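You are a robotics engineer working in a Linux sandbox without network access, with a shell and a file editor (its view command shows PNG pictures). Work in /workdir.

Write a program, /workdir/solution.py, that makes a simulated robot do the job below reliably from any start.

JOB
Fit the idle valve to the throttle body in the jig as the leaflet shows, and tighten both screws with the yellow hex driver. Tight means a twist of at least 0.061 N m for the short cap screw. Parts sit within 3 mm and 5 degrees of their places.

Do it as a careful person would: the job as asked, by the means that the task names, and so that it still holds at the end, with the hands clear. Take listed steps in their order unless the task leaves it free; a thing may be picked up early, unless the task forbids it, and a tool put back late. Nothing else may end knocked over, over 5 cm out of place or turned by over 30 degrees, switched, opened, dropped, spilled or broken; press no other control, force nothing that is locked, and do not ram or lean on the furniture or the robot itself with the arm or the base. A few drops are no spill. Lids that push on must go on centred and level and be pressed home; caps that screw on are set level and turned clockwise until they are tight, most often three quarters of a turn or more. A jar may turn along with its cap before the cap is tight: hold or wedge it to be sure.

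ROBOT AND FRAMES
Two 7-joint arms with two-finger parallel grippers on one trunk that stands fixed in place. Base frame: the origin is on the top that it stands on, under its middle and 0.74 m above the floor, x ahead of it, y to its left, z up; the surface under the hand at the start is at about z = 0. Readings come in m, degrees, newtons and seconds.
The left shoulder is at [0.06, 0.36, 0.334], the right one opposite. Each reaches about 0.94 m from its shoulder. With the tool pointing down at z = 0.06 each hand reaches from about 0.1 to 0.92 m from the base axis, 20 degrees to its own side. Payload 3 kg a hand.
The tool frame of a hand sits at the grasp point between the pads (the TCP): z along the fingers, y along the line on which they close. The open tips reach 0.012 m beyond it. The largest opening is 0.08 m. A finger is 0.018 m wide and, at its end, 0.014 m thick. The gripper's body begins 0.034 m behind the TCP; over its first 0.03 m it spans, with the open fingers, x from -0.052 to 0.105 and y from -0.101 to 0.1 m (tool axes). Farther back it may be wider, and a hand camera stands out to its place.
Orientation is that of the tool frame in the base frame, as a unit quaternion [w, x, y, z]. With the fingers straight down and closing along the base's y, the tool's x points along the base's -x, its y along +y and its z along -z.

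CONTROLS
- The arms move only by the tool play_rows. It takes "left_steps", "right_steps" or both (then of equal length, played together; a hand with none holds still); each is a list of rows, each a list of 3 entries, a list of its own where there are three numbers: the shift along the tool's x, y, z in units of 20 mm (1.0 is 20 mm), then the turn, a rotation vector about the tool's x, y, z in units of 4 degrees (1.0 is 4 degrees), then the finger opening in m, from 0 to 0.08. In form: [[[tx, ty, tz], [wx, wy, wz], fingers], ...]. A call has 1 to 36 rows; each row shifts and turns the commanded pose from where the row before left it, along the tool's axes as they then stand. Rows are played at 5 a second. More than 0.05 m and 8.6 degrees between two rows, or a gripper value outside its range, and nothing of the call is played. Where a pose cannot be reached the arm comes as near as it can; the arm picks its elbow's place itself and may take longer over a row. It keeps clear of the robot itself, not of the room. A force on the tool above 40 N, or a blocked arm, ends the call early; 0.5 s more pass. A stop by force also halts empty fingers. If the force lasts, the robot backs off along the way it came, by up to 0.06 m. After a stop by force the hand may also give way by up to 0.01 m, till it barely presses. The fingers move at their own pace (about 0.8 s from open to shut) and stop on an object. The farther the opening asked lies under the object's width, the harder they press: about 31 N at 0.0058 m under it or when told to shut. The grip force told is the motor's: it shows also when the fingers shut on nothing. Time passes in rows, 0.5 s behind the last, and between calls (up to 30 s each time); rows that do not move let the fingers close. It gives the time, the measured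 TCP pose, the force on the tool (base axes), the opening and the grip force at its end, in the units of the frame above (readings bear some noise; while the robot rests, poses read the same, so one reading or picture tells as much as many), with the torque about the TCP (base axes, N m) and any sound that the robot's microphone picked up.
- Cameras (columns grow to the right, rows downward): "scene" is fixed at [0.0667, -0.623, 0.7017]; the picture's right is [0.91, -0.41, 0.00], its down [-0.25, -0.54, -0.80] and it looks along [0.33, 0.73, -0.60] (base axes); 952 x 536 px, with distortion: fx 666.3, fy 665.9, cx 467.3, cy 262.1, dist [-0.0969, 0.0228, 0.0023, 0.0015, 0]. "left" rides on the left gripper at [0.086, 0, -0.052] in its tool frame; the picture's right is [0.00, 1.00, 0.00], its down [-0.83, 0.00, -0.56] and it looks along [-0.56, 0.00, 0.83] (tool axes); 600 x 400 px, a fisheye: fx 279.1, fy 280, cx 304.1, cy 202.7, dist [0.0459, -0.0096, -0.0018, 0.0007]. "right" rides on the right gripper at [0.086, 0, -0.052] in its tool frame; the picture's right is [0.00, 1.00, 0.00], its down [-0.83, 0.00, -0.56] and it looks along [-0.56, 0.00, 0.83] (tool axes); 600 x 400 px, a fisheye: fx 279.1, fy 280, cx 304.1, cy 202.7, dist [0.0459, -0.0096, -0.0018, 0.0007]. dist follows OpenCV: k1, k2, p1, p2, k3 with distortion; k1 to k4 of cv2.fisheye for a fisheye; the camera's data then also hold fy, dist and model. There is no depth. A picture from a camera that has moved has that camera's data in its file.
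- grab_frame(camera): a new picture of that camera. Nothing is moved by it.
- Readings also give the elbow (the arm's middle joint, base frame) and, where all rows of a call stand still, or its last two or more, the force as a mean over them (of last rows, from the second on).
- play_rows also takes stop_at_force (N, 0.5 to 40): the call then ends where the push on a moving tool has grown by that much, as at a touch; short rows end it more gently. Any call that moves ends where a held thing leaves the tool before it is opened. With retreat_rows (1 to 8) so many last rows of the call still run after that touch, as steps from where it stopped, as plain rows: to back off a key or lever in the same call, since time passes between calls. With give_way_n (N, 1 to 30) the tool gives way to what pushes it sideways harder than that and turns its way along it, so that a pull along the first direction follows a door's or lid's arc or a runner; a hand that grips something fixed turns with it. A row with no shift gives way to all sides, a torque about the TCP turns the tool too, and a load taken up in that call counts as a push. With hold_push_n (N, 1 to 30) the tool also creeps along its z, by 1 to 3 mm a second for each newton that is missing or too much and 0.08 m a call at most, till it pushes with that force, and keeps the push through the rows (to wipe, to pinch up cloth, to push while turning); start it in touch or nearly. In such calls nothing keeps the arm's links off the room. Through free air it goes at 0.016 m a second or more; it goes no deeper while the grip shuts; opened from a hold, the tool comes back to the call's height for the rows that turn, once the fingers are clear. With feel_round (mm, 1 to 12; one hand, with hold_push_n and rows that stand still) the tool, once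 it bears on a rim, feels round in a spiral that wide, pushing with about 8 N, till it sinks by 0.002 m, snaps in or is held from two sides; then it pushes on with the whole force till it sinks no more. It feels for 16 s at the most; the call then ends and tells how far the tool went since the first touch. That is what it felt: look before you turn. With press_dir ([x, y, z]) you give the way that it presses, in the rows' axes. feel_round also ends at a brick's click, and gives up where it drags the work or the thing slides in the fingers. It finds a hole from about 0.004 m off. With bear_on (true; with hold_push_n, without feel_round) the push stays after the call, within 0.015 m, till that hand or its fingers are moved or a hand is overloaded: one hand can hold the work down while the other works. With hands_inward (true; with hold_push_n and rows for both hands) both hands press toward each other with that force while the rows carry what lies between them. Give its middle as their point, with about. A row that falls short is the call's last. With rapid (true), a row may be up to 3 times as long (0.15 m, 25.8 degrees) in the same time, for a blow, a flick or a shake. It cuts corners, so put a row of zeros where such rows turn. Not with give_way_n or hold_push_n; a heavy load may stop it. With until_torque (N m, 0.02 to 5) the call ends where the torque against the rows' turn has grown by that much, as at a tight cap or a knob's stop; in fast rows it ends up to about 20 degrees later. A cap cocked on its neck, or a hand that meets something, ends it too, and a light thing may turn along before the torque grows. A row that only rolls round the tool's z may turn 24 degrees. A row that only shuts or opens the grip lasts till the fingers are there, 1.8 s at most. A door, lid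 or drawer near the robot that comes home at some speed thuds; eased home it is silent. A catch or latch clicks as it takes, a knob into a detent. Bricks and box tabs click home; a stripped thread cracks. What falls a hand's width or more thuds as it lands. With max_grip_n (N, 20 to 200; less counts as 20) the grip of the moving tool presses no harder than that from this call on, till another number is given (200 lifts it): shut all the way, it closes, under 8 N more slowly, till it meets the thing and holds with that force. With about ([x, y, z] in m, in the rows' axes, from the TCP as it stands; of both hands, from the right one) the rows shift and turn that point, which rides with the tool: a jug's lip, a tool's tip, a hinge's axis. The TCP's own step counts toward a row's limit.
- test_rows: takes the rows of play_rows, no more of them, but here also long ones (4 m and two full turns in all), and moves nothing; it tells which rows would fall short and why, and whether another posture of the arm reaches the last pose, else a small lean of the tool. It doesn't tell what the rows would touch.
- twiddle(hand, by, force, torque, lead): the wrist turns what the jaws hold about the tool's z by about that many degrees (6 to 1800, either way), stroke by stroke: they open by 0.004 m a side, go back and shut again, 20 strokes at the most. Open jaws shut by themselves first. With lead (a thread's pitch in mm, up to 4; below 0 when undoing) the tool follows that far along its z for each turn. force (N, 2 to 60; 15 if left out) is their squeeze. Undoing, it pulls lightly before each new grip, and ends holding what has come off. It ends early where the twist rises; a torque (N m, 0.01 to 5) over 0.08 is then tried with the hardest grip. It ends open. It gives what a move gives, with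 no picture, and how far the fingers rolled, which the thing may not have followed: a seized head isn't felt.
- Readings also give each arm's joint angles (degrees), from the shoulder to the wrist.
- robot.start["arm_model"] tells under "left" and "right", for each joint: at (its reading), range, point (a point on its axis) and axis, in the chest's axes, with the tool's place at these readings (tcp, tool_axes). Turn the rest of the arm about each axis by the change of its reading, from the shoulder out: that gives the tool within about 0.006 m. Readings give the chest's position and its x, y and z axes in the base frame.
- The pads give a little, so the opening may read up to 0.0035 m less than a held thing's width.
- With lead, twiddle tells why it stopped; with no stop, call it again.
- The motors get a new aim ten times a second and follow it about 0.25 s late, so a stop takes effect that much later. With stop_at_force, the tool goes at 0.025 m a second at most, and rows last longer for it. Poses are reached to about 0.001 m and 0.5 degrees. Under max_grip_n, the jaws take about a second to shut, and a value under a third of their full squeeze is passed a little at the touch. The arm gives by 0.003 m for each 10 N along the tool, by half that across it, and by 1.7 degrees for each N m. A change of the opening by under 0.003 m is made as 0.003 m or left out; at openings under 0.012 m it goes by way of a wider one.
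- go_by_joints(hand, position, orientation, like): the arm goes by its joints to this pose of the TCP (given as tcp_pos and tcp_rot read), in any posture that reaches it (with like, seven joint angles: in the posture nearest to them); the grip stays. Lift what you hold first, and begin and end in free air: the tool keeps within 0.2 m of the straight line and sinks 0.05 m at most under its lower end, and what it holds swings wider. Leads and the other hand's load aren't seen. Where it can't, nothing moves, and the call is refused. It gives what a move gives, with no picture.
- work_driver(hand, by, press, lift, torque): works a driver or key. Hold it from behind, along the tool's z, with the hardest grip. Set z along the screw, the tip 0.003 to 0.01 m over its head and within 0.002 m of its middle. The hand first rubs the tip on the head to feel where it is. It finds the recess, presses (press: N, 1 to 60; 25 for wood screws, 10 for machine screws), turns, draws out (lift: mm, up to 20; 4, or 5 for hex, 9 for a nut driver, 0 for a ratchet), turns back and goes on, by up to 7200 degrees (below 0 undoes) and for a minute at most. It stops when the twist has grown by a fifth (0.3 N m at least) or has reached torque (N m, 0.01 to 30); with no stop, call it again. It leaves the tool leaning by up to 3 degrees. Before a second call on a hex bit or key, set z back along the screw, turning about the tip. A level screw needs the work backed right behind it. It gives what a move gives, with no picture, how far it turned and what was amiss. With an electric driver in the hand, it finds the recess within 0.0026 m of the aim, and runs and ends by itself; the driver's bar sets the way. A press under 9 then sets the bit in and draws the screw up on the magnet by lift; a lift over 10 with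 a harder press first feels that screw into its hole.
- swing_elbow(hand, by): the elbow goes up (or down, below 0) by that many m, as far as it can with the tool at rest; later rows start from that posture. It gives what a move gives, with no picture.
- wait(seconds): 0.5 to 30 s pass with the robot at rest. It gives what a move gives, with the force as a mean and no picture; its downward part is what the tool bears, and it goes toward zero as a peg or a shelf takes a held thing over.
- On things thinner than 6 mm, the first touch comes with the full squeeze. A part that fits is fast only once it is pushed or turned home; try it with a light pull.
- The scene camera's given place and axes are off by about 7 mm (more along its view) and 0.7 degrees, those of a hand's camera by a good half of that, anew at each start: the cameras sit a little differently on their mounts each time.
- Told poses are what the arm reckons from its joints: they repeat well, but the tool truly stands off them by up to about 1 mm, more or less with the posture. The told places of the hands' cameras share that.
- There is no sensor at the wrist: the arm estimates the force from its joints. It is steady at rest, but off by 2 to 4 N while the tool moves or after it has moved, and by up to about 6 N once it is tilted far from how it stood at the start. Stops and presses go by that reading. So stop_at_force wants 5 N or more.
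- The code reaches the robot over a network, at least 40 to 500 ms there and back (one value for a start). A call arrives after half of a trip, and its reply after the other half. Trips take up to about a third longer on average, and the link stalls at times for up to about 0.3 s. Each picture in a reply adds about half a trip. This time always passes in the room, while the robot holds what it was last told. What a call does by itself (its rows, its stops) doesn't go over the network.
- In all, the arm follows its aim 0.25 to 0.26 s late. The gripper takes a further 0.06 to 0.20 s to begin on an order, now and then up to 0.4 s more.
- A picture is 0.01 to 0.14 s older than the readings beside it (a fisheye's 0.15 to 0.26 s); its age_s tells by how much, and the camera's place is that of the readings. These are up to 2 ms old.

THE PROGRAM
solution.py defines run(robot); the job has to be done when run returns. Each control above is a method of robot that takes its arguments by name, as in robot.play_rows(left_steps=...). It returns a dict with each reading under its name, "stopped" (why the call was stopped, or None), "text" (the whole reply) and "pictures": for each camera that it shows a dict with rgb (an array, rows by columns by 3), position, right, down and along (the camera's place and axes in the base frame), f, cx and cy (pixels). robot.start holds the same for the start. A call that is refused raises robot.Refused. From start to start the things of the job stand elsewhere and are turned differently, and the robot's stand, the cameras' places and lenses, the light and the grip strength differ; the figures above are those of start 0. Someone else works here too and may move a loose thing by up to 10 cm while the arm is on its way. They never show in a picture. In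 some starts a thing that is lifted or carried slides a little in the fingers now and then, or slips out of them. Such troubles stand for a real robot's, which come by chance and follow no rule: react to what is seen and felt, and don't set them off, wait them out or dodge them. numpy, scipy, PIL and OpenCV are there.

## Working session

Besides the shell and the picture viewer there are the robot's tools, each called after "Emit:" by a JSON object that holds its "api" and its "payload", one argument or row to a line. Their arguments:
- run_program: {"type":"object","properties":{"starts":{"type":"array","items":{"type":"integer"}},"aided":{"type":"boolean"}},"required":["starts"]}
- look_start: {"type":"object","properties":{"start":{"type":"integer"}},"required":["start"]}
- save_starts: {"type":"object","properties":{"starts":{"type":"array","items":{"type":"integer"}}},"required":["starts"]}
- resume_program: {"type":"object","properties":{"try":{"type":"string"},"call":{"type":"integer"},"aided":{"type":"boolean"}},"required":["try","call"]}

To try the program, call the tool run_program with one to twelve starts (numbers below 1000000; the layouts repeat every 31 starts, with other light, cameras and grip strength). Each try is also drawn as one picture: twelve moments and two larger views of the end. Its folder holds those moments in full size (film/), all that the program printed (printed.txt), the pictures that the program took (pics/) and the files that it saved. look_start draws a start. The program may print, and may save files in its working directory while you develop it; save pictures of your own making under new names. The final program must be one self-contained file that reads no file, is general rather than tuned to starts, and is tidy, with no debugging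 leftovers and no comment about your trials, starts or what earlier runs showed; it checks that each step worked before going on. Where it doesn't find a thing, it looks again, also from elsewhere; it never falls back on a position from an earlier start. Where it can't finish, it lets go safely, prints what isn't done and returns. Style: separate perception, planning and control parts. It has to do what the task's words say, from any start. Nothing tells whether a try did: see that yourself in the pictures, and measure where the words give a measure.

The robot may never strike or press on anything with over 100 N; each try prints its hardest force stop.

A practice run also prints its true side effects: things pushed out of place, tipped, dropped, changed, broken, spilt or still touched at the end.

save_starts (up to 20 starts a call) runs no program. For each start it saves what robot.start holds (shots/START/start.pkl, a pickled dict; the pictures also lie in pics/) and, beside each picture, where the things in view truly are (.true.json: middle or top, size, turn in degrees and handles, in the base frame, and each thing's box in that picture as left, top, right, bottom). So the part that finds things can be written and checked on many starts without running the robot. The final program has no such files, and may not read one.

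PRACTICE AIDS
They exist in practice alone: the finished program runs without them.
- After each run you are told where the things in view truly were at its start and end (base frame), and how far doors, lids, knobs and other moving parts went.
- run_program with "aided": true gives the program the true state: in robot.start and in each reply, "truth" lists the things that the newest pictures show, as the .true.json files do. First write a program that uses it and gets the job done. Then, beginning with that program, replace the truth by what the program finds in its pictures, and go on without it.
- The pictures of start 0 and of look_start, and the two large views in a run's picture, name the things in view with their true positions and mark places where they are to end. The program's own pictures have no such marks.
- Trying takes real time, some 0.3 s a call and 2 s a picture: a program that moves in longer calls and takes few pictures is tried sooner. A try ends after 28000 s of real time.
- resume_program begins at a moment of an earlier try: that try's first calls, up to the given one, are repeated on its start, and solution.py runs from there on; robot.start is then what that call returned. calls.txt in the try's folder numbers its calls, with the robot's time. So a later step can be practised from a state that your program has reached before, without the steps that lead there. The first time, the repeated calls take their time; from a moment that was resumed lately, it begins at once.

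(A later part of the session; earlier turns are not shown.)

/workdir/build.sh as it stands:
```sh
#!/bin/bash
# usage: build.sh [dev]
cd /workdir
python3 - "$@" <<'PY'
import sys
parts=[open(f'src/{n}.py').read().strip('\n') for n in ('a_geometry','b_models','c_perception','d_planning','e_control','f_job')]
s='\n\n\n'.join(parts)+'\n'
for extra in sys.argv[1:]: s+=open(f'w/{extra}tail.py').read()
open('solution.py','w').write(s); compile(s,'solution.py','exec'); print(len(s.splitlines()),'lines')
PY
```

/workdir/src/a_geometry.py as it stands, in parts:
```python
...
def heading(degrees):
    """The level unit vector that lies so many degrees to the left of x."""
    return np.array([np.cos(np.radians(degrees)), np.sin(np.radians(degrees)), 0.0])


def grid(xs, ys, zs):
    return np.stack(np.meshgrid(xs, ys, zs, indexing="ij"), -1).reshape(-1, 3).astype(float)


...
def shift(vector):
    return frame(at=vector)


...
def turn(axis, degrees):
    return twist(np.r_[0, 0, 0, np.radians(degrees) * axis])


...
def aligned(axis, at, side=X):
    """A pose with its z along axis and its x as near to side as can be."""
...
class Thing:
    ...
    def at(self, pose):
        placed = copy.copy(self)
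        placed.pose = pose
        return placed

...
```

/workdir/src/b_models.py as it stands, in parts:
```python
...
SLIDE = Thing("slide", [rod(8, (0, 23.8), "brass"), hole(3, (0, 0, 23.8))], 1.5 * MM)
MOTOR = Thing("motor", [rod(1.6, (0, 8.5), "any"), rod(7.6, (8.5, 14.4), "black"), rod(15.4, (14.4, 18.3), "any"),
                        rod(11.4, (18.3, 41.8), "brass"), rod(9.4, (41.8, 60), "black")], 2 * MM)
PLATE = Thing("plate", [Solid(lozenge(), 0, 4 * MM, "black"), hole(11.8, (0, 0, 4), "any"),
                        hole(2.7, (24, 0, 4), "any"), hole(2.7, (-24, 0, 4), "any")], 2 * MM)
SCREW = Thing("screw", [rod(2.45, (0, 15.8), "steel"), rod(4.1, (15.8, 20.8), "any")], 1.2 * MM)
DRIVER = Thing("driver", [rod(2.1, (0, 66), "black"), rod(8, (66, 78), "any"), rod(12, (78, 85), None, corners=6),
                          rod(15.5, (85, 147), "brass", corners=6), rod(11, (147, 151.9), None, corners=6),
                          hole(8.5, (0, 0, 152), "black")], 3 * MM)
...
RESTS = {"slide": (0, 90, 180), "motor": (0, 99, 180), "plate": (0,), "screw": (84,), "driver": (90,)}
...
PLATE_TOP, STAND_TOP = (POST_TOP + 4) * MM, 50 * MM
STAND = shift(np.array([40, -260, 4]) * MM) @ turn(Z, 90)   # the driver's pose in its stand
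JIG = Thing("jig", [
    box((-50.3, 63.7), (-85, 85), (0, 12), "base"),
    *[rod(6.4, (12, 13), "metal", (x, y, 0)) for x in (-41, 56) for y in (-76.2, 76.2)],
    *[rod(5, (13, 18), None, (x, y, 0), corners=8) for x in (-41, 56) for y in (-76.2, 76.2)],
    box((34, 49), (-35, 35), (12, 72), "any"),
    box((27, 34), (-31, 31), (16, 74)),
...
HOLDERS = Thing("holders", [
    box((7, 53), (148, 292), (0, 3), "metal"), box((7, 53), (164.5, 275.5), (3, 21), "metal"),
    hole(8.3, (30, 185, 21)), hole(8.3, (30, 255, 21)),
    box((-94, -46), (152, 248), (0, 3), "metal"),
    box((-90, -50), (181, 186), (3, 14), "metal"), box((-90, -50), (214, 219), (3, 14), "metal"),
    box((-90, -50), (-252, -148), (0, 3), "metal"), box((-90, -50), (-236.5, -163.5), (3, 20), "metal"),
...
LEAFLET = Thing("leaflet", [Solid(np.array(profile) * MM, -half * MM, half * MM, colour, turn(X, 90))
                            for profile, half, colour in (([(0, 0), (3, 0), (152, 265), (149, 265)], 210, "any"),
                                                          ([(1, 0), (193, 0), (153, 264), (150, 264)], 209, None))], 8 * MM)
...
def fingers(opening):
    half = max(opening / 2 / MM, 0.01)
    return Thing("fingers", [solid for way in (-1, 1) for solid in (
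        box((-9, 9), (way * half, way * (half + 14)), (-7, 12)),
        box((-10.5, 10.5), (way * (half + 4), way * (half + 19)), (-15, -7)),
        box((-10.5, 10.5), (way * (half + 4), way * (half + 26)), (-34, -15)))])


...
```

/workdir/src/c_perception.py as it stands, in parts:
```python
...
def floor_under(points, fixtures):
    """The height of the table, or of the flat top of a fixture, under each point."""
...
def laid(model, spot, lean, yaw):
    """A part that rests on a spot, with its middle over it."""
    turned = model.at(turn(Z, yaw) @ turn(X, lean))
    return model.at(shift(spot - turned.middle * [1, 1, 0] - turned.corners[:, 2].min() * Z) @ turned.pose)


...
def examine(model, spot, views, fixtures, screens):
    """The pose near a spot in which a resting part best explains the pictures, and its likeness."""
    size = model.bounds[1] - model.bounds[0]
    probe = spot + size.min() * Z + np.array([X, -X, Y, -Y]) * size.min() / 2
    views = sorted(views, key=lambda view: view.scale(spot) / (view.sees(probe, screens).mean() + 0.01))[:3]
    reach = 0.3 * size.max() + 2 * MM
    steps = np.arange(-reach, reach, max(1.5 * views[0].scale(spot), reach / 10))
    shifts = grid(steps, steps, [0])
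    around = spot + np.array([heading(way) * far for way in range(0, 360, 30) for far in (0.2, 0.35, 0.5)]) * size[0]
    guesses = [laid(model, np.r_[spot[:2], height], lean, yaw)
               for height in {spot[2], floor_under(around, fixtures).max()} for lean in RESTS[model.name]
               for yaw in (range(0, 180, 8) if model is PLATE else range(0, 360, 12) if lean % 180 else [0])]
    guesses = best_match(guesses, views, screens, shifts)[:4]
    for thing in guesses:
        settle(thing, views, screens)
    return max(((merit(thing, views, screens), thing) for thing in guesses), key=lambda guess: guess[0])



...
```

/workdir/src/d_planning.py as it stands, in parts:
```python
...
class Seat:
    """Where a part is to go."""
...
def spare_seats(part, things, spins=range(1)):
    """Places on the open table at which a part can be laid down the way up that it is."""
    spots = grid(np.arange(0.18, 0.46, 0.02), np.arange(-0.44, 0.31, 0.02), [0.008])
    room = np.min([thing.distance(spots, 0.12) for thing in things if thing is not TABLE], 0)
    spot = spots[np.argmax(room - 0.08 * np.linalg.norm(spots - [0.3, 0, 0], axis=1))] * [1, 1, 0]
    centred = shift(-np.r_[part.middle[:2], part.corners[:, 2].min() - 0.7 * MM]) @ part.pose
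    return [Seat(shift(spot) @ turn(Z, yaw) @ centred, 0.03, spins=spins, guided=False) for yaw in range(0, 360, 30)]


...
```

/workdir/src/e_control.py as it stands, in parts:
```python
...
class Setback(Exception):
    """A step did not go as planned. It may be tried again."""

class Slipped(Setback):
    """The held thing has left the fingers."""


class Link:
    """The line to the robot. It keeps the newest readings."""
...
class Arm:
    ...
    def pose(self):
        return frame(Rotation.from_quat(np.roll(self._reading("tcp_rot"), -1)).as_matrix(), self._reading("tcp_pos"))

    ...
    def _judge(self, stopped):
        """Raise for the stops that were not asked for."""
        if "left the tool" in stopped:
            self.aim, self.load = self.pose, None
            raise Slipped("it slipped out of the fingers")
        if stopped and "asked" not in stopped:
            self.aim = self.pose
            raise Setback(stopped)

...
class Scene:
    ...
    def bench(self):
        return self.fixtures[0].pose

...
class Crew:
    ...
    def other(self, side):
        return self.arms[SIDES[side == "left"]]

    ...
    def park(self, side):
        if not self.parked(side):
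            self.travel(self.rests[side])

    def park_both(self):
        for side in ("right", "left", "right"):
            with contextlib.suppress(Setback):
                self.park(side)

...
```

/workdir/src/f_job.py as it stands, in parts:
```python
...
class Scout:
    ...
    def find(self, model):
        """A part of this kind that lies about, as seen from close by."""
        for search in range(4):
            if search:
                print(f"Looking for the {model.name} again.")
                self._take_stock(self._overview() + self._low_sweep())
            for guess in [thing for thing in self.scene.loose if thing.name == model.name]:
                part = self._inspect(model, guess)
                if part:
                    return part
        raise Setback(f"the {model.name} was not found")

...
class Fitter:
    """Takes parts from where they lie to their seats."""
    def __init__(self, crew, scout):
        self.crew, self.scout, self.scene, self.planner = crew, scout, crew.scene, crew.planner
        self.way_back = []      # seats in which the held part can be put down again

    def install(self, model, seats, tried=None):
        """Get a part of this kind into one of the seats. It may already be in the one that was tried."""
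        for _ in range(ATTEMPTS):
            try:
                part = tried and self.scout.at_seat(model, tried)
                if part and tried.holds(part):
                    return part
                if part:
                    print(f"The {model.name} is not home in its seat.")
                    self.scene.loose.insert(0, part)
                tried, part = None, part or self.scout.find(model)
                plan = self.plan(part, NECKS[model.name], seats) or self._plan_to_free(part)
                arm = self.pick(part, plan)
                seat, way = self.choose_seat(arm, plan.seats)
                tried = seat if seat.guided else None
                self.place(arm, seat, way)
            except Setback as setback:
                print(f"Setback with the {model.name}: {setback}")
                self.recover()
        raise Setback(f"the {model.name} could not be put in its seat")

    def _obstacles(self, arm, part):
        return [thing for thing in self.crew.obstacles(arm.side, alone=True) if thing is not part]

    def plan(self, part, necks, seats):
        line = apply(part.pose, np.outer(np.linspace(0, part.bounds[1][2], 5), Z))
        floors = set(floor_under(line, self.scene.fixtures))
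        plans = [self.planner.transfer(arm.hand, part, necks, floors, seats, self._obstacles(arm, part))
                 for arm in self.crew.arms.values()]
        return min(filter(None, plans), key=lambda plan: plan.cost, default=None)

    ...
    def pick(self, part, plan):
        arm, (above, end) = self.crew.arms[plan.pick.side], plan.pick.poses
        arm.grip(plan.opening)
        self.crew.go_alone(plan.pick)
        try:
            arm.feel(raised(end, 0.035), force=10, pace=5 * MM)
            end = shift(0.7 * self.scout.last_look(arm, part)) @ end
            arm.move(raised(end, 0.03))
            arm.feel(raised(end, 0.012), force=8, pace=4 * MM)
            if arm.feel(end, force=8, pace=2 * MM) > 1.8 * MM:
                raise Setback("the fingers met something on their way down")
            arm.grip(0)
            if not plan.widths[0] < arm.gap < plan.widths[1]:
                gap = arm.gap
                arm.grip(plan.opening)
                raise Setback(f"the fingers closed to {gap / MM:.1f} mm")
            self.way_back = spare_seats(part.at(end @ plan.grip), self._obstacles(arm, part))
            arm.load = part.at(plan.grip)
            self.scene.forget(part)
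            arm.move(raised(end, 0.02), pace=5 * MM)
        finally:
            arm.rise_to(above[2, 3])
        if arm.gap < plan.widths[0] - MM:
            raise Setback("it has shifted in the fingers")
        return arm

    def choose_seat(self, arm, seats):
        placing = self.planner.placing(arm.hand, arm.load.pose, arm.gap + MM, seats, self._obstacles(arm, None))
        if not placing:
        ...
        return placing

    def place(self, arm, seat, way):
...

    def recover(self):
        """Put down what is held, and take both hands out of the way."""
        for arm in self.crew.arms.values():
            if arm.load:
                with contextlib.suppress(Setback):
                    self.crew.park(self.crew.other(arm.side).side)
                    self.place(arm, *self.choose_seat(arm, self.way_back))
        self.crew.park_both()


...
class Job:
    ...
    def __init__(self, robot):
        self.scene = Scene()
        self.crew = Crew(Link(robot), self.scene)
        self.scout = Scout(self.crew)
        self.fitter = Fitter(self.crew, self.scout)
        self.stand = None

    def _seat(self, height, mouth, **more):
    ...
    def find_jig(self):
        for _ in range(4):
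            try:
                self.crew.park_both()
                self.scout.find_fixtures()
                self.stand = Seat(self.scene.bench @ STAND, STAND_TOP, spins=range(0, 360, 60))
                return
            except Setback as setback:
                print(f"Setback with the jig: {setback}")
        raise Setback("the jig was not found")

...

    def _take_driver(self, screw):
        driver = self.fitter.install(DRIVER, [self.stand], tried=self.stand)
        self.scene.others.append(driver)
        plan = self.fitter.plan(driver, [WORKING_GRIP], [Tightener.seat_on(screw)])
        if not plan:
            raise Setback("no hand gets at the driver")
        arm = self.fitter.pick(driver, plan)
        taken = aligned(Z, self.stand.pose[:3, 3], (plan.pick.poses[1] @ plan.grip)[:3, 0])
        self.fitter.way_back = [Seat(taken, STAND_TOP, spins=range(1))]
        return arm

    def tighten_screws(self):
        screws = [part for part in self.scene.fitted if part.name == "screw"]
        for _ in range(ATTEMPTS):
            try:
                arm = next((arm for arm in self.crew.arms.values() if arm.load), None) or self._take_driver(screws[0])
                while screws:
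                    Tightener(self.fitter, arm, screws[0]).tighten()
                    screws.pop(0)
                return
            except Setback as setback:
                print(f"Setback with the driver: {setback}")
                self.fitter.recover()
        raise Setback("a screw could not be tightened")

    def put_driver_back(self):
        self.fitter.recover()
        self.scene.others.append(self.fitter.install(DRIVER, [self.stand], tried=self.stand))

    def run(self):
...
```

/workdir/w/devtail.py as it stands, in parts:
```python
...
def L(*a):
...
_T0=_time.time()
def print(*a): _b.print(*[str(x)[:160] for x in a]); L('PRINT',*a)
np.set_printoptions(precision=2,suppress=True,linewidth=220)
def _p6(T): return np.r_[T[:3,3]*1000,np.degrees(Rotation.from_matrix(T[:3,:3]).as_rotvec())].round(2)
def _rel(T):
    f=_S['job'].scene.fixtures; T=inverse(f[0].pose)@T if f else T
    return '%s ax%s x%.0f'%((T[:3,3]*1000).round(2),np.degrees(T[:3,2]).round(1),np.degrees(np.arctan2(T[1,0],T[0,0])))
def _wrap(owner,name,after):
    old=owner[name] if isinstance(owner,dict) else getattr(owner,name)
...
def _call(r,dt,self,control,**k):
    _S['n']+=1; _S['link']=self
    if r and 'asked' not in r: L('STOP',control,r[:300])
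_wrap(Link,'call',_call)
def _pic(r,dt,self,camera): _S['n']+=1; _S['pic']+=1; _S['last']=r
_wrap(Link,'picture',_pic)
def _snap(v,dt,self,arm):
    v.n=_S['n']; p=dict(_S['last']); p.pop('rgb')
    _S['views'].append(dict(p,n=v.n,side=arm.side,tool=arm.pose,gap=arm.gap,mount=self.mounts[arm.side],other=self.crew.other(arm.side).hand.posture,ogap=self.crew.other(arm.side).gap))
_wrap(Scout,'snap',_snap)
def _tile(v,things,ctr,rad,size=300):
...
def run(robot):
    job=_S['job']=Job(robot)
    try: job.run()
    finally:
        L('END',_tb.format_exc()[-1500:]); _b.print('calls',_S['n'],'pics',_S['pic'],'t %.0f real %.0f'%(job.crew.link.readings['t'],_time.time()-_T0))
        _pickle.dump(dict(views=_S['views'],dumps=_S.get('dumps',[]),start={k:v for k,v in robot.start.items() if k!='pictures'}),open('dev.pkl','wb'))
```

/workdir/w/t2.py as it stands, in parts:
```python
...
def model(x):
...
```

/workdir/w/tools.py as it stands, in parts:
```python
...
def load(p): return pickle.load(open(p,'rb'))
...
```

View /workdir/w/a.jpg

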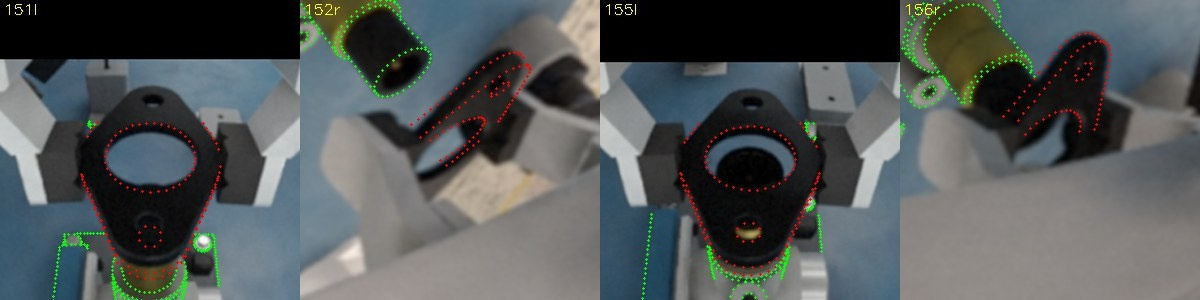

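```bash
cd /workdir; python3 - <<'PY'
import re
def sub(path,old,new,count=1):
    s=open(path).read(); assert s.count(old)>=1,(path,old[:60]); open(path,'w').write(s.replace(old,new,count))
p='src/c_perception.py'
sub(p,"""    around = spot + np.array([heading(way) * far for way in range(0, 360, 30) for far in (0.2, 0.35, 0.5)]) * size[0]
    guesses = [laid(model, np.r_[spot[:2], height], lean, yaw)
               for height in {spot[2], floor_under(around, fixtures).max()} for lean in RESTS[model.name]
""","""    nearby = spot + grid(*[np.linspace(-0.4, 0.4, 15)] * 2, [0]) * size[0]
    guesses = [laid(model, np.r_[spot[:2], height], lean, yaw)
               for height in {spot[2], floor_under(nearby, fixtures).max()} for lean in RESTS[model.name]
""")
s=open(p).read(); open(p,'w').write(s.replace("\n\n\n\ndef","\n\n\ndef"))
p='src/d_planning.py'
sub(p,"return [Seat(shift(spot) @ turn(Z, yaw) @ centred, 0.03, spins=spins, guided=False) for yaw in range(0, 360, 30)]",
      "return [Seat(shift(spot) @ turn(Z, yaw) @ centred, 0.03, 0.0, spins, guided=False) for yaw in range(0, 360, 30)]")
p='src/e_control.py'
sub(p,'''class Slipped(Setback):
    """The held thing has left the fingers."""
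''','''class Impasse(Exception):
    """A step cannot be done, and trying it again will not help."""
''')
sub(p,'raise Slipped("it slipped','raise Setback("it slipped')
p='src/f_job.py'
sub(p,'raise Setback(f"the {model.name} was not found")','raise Impasse(f"the {model.name} was not found")')
sub(p,'raise Setback(f"the {model.name} could not be put in its seat")','raise Impasse(f"the {model.name} could not be put in its seat")')
sub(p,'raise Setback("the jig was not found")','raise Impasse("the jig was not found")')
sub(p,'raise Setback("a screw could not be tightened")','raise Impasse("a screw could not be tightened")')
sub(p,'''        self.way_back = []      # seats in which the held part can be put down again
''','''        self.picked = None      # the tool's pose at the last pick
        self.stand = None       # the driver's seat
''')
sub(p,'''            self.way_back = spare_seats(part.at(end @ plan.grip), self._obstacles(arm, part))
            arm.load = part.at(plan.grip)
''','''            self.picked, arm.load = end, part.at(plan.grip)
''')
sub(p,'''    def recover(self):
        """Put down what is held, and take both hands out of the way."""
        for arm in self.crew.arms.values():
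            if arm.load:
                with contextlib.suppress(Setback):
                    self.crew.park(self.crew.other(arm.side).side)
                    self.place(arm, *self.choose_seat(arm, self.way_back))
        self.crew.park_both()
''','''    def _way_back(self, arm):
        """Where a held thing can be put down: the driver in its stand, a part on the table as it was taken."""
        taken = arm.load.at(self.picked @ arm.load.pose)
        if taken.name != "driver":
            return spare_seats(taken, self._obstacles(arm, None))
        if taken.pose[2, 2] < 0.9:
            return [self.stand]
        return [replace(self.stand, pose=aligned(Z, self.stand.pose[:3, 3], taken.pose[:3, 0]), spins=range(1))]

    def recover(self):
        """Put down what is held, and take both hands out of the way."""
        for arm, _ in itertools.product(self.crew.arms.values(), range(3)):
            if arm.load:
                try:
                    self.crew.park(self.crew.other(arm.side).side)
                    self.place(arm, *self.choose_seat(arm, self._way_back(arm)))
                except Setback as setback:
                    print(f"Setback in putting it down: {setback}")
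        self.crew.park_both()
        if any(arm.load for arm in self.crew.arms.values()):
            raise Impasse("what is held could not be put down")
''')
sub(p,'''        self.fitter = Fitter(self.crew, self.scout)
        self.stand = None
''','''        self.fitter = Fitter(self.crew, self.scout)
''')
sub(p,'self.stand = Seat(self.scene.bench @ STAND','self.fitter.stand = Seat(self.scene.bench @ STAND')
sub(p,'''        driver = self.fitter.install(DRIVER, [self.stand], tried=self.stand)
        self.scene.others.append(driver)
        plan''','''        driver = self._stow_driver()
        plan''')
sub(p,'''        arm = self.fitter.pick(driver, plan)
        taken = aligned(Z, self.stand.pose[:3, 3], (plan.pick.poses[1] @ plan.grip)[:3, 0])
        self.fitter.way_back = [Seat(taken, STAND_TOP, spins=range(1))]
        return arm
''','''        return self.fitter.pick(driver, plan)
''')
sub(p,'''    def _take_driver(self, screw):''','''    def _stow_driver(self):
        """The driver as it is seen in its stand. If it is elsewhere, it is put there."""
        driver = self.fitter.install(DRIVER, [self.fitter.stand], tried=self.fitter.stand)
        self.scene.others.append(driver)
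        return driver

    def _take_driver(self, screw):''')
sub(p,'''        self.scene.others.append(self.fitter.install(DRIVER, [self.stand], tried=self.stand))
''','''        self._stow_driver()
''')
sub(p,'''            except Setback as setback:
                print(f"Giving up: {setback}. Not done: {', '.join(self.STEPS[count:])}.")
                break
            print(f"Done: {self.STEPS[count]}.")
        self.fitter.recover()
''','''            except Impasse as impasse:
                print(f"Giving up: {impasse}. Not done: {', '.join(self.STEPS[count:])}.")
                break
            print(f"Done: {self.STEPS[count]}.")
        self.crew.park_both()
''')
p='w/devtail.py'
sub(p,"    if r and 'asked' not in r: L('STOP',control,r[:300])\n","    if r and 'asked' not in r: L('STOP',control,r[:300])\n    _S['late']=_time.time()-_T0>_S.get('cap',1500) or _S.get('setbacks',0)>_S.get('most',5)\n")
sub(p,"_wrap(Link,'call',_call)\n","""_wrap(Link,'call',_call)
_oldcall=Link.call
def _capped(self,*a,**k):
    if _S.get('late'): raise SystemError('dev cap')
    return _oldcall(self,*a,**k)
Link.call=_capped
""")
sub(p,"def print(*a): _b.print(*[str(x)[:160] for x in a]); L('PRINT',*a)","""def print(*a):
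    if not str(a[0]).startswith('Done'): _b.print(*[str(x)[:110] for x in a])
    L('PRINT',*a); _S['setbacks']=_S.get('setbacks',0)+str(a[0]).startswith(('Setback','Looking'))
    if str(a[0]).startswith('Done'): _checkpoint()
def _checkpoint():
    j=_S['job']; _S['done']=_S.get('done',0)+1
    _S.setdefault('checkpoints',[]).append(dict(n=_S['n'],done=_S['done'],mounts={k:v.tolist() for k,v in j.scout.mounts.items()},scene={k:[(t.name,t.pose.tolist()) for t in getattr(j.scene,k)] for k in ('fixtures','others','loose','fitted')}))""")
sub(p,"""    try: job.run()
""","""    try: _S.get('main',Job.run)(job)
    except SystemError: _b.print('DEV CAP')
""")
sub(p,"_b.print('calls',_S['n'],","_b.print('steps',_S.get('done'),'calls',_S['n'],")
sub(p,"dumps=_S.get('dumps',[]),","dumps=_S.get('dumps',[]),checkpoints=_S.get('checkpoints'),")
PY
cat > w/mkresume.py <<'PY'
"""usage: mkresume.py RUN STEPS_DONE -> w/resumetail.py ; prints the call to resume from"""
import sys,pickle
d=pickle.load(open(f'/workdir/runs/{sys.argv[1]}/dev.pkl','rb')); c=[c for c in d['checkpoints'] if c['done']==int(sys.argv[2])][0]
open('/workdir/w/resumetail.py','w').write(f'''
_C={c!r}
_ARM={d['start']['arm_model']!r}
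def _resume(job):
    M={{t.name:t for t in (SLIDE,MOTOR,PLATE,SCREW,DRIVER,JIG,HOLDERS,LEAFLET)}}
    for k,v in _C['scene'].items(): setattr(job.scene,k,[M[n].at(np.array(p)) for n,p in v])
    job.scene.unknown=[]; job.scout.mounts={{k:np.array(v) for k,v in _C['mounts'].items()}}; job.scout.surveys=1
    job.fitter.stand=Seat(job.scene.bench@STAND,STAND_TOP,spins=range(0,360,60)); _S['done']=_C['done']; _S['n']=_C['n']
    for n in ('find_jig','fit_slide','fit_motor','fit_plate','put_in_screws','tighten_screws')[:_C['done']]: setattr(job,n,lambda:None)
    _S['done']=0; job.run()
_S['main']=_resume
_oldrun=run
def run(robot):
    robot.start.setdefault('arm_model',_ARM); _oldrun(robot)
''')
print('resume at call',c['n'])
PY
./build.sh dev
```

```text
2141 lines
```

Emit:
{"api": "run_program", "payload": {
  "starts": [47,1]
}}

```text
start 47: the program ran to its end; ended at 1022 s after 537 calls; force stops 0; side effects: none; picture: runs/027_start47/film.png
truly, at the start (base frame, m): valve slide middle [0.249, 0.115, 0.012], turned -99.0 degrees; stepper motor middle [0.383, 0.178, 0.03], turned 66.0 degrees; retaining plate middle [0.29, 0.025, 0.016], turned -90.0 degrees; short cap screw middle [0.229, -0.067, 0.003], turned 61.0 degrees; short cap screw middle [0.397, -0.302, 0.003], turned 69.0 degrees; small hex driver middle [0.4, -0.435, 0.08], turned -90.0 degrees; idle valve leaflet middle [0.608, -0.119, 0.133], turned -88.0 degrees
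truly, at the end (base frame, m): stepper motor middle [0.36, -0.176, 0.117], turned 0.0 degrees; retaining plate middle [0.36, -0.176, 0.107], turned -69.0 degrees; short cap screw middle [0.376, -0.197, 0.016], turned -155.0 degrees; short cap screw middle [0.352, -0.154, 0.104], turned 92.0 degrees; small hex driver middle [0.4, -0.435, 0.08], turned -90.0 degrees; idle valve leaflet middle [0.61, -0.119, 0.133], turned -89.0 degrees
Setback with the screw: the screw was not seen in the hand
Setback with the screw: it did not go in
Setback in putting it down: go_by_joints was refused: it found no way there; nothing moved
Looking for the screw again.
Moving the screw to the open table first.
Setback with the screw: the fingers closed to 0.0 mm
Looking for the screw again.
DEV CAP
steps 4 calls 536 pics 124 t 1022 real 896

start 1: the program ran to its end; ended at 562 s after 259 calls; force stops 0; side effects: idle screw2 is still touched; picture: runs/027_start1/film.png
truly, at the start (base frame, m): valve slide middle [0.158, 0.021, 0.012], turned 80.0 degrees; stepper motor middle [0.182, 0.089, 0.03], turned -132.0 degrees; retaining plate middle [0.24, 0.175, 0.016], turned -90.0 degrees; short cap screw middle [0.321, -0.167, 0.003], turned 137.0 degrees; small hex driver middle [0.35, -0.285, 0.08], turned -90.0 degrees; idle valve leaflet middle [0.566, -0.028, 0.133], turned -92.0 degrees
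truly, at the end (base frame, m): stepper motor middle [0.31, -0.025, 0.117], turned -148.0 degrees; retaining plate middle [0.31, -0.024, 0.107], turned -90.0 degrees; short cap screw middle [0.321, -0.167, 0.003], turned 137.0 degrees; short cap screw middle [0.304, 0.519, 0.367], turned -44.0 degrees; small hex driver middle [0.35, -0.285, 0.08], turned -90.0 degrees
Setback with the screw: there is no free way for the right arm
Setback with the screw: go_by_joints was refused: it found no way there; nothing moved
Setback in putting it down: the hand does not get to the seat
Setback in putting it down: the hand does not get to the seat
Setback in putting it down: the hand does not get to the seat
Giving up: what is held could not be put down. Not done: putting in the screws, tightening the screws, putting
steps 4 calls 258 pics 55 t 562 real 487
```

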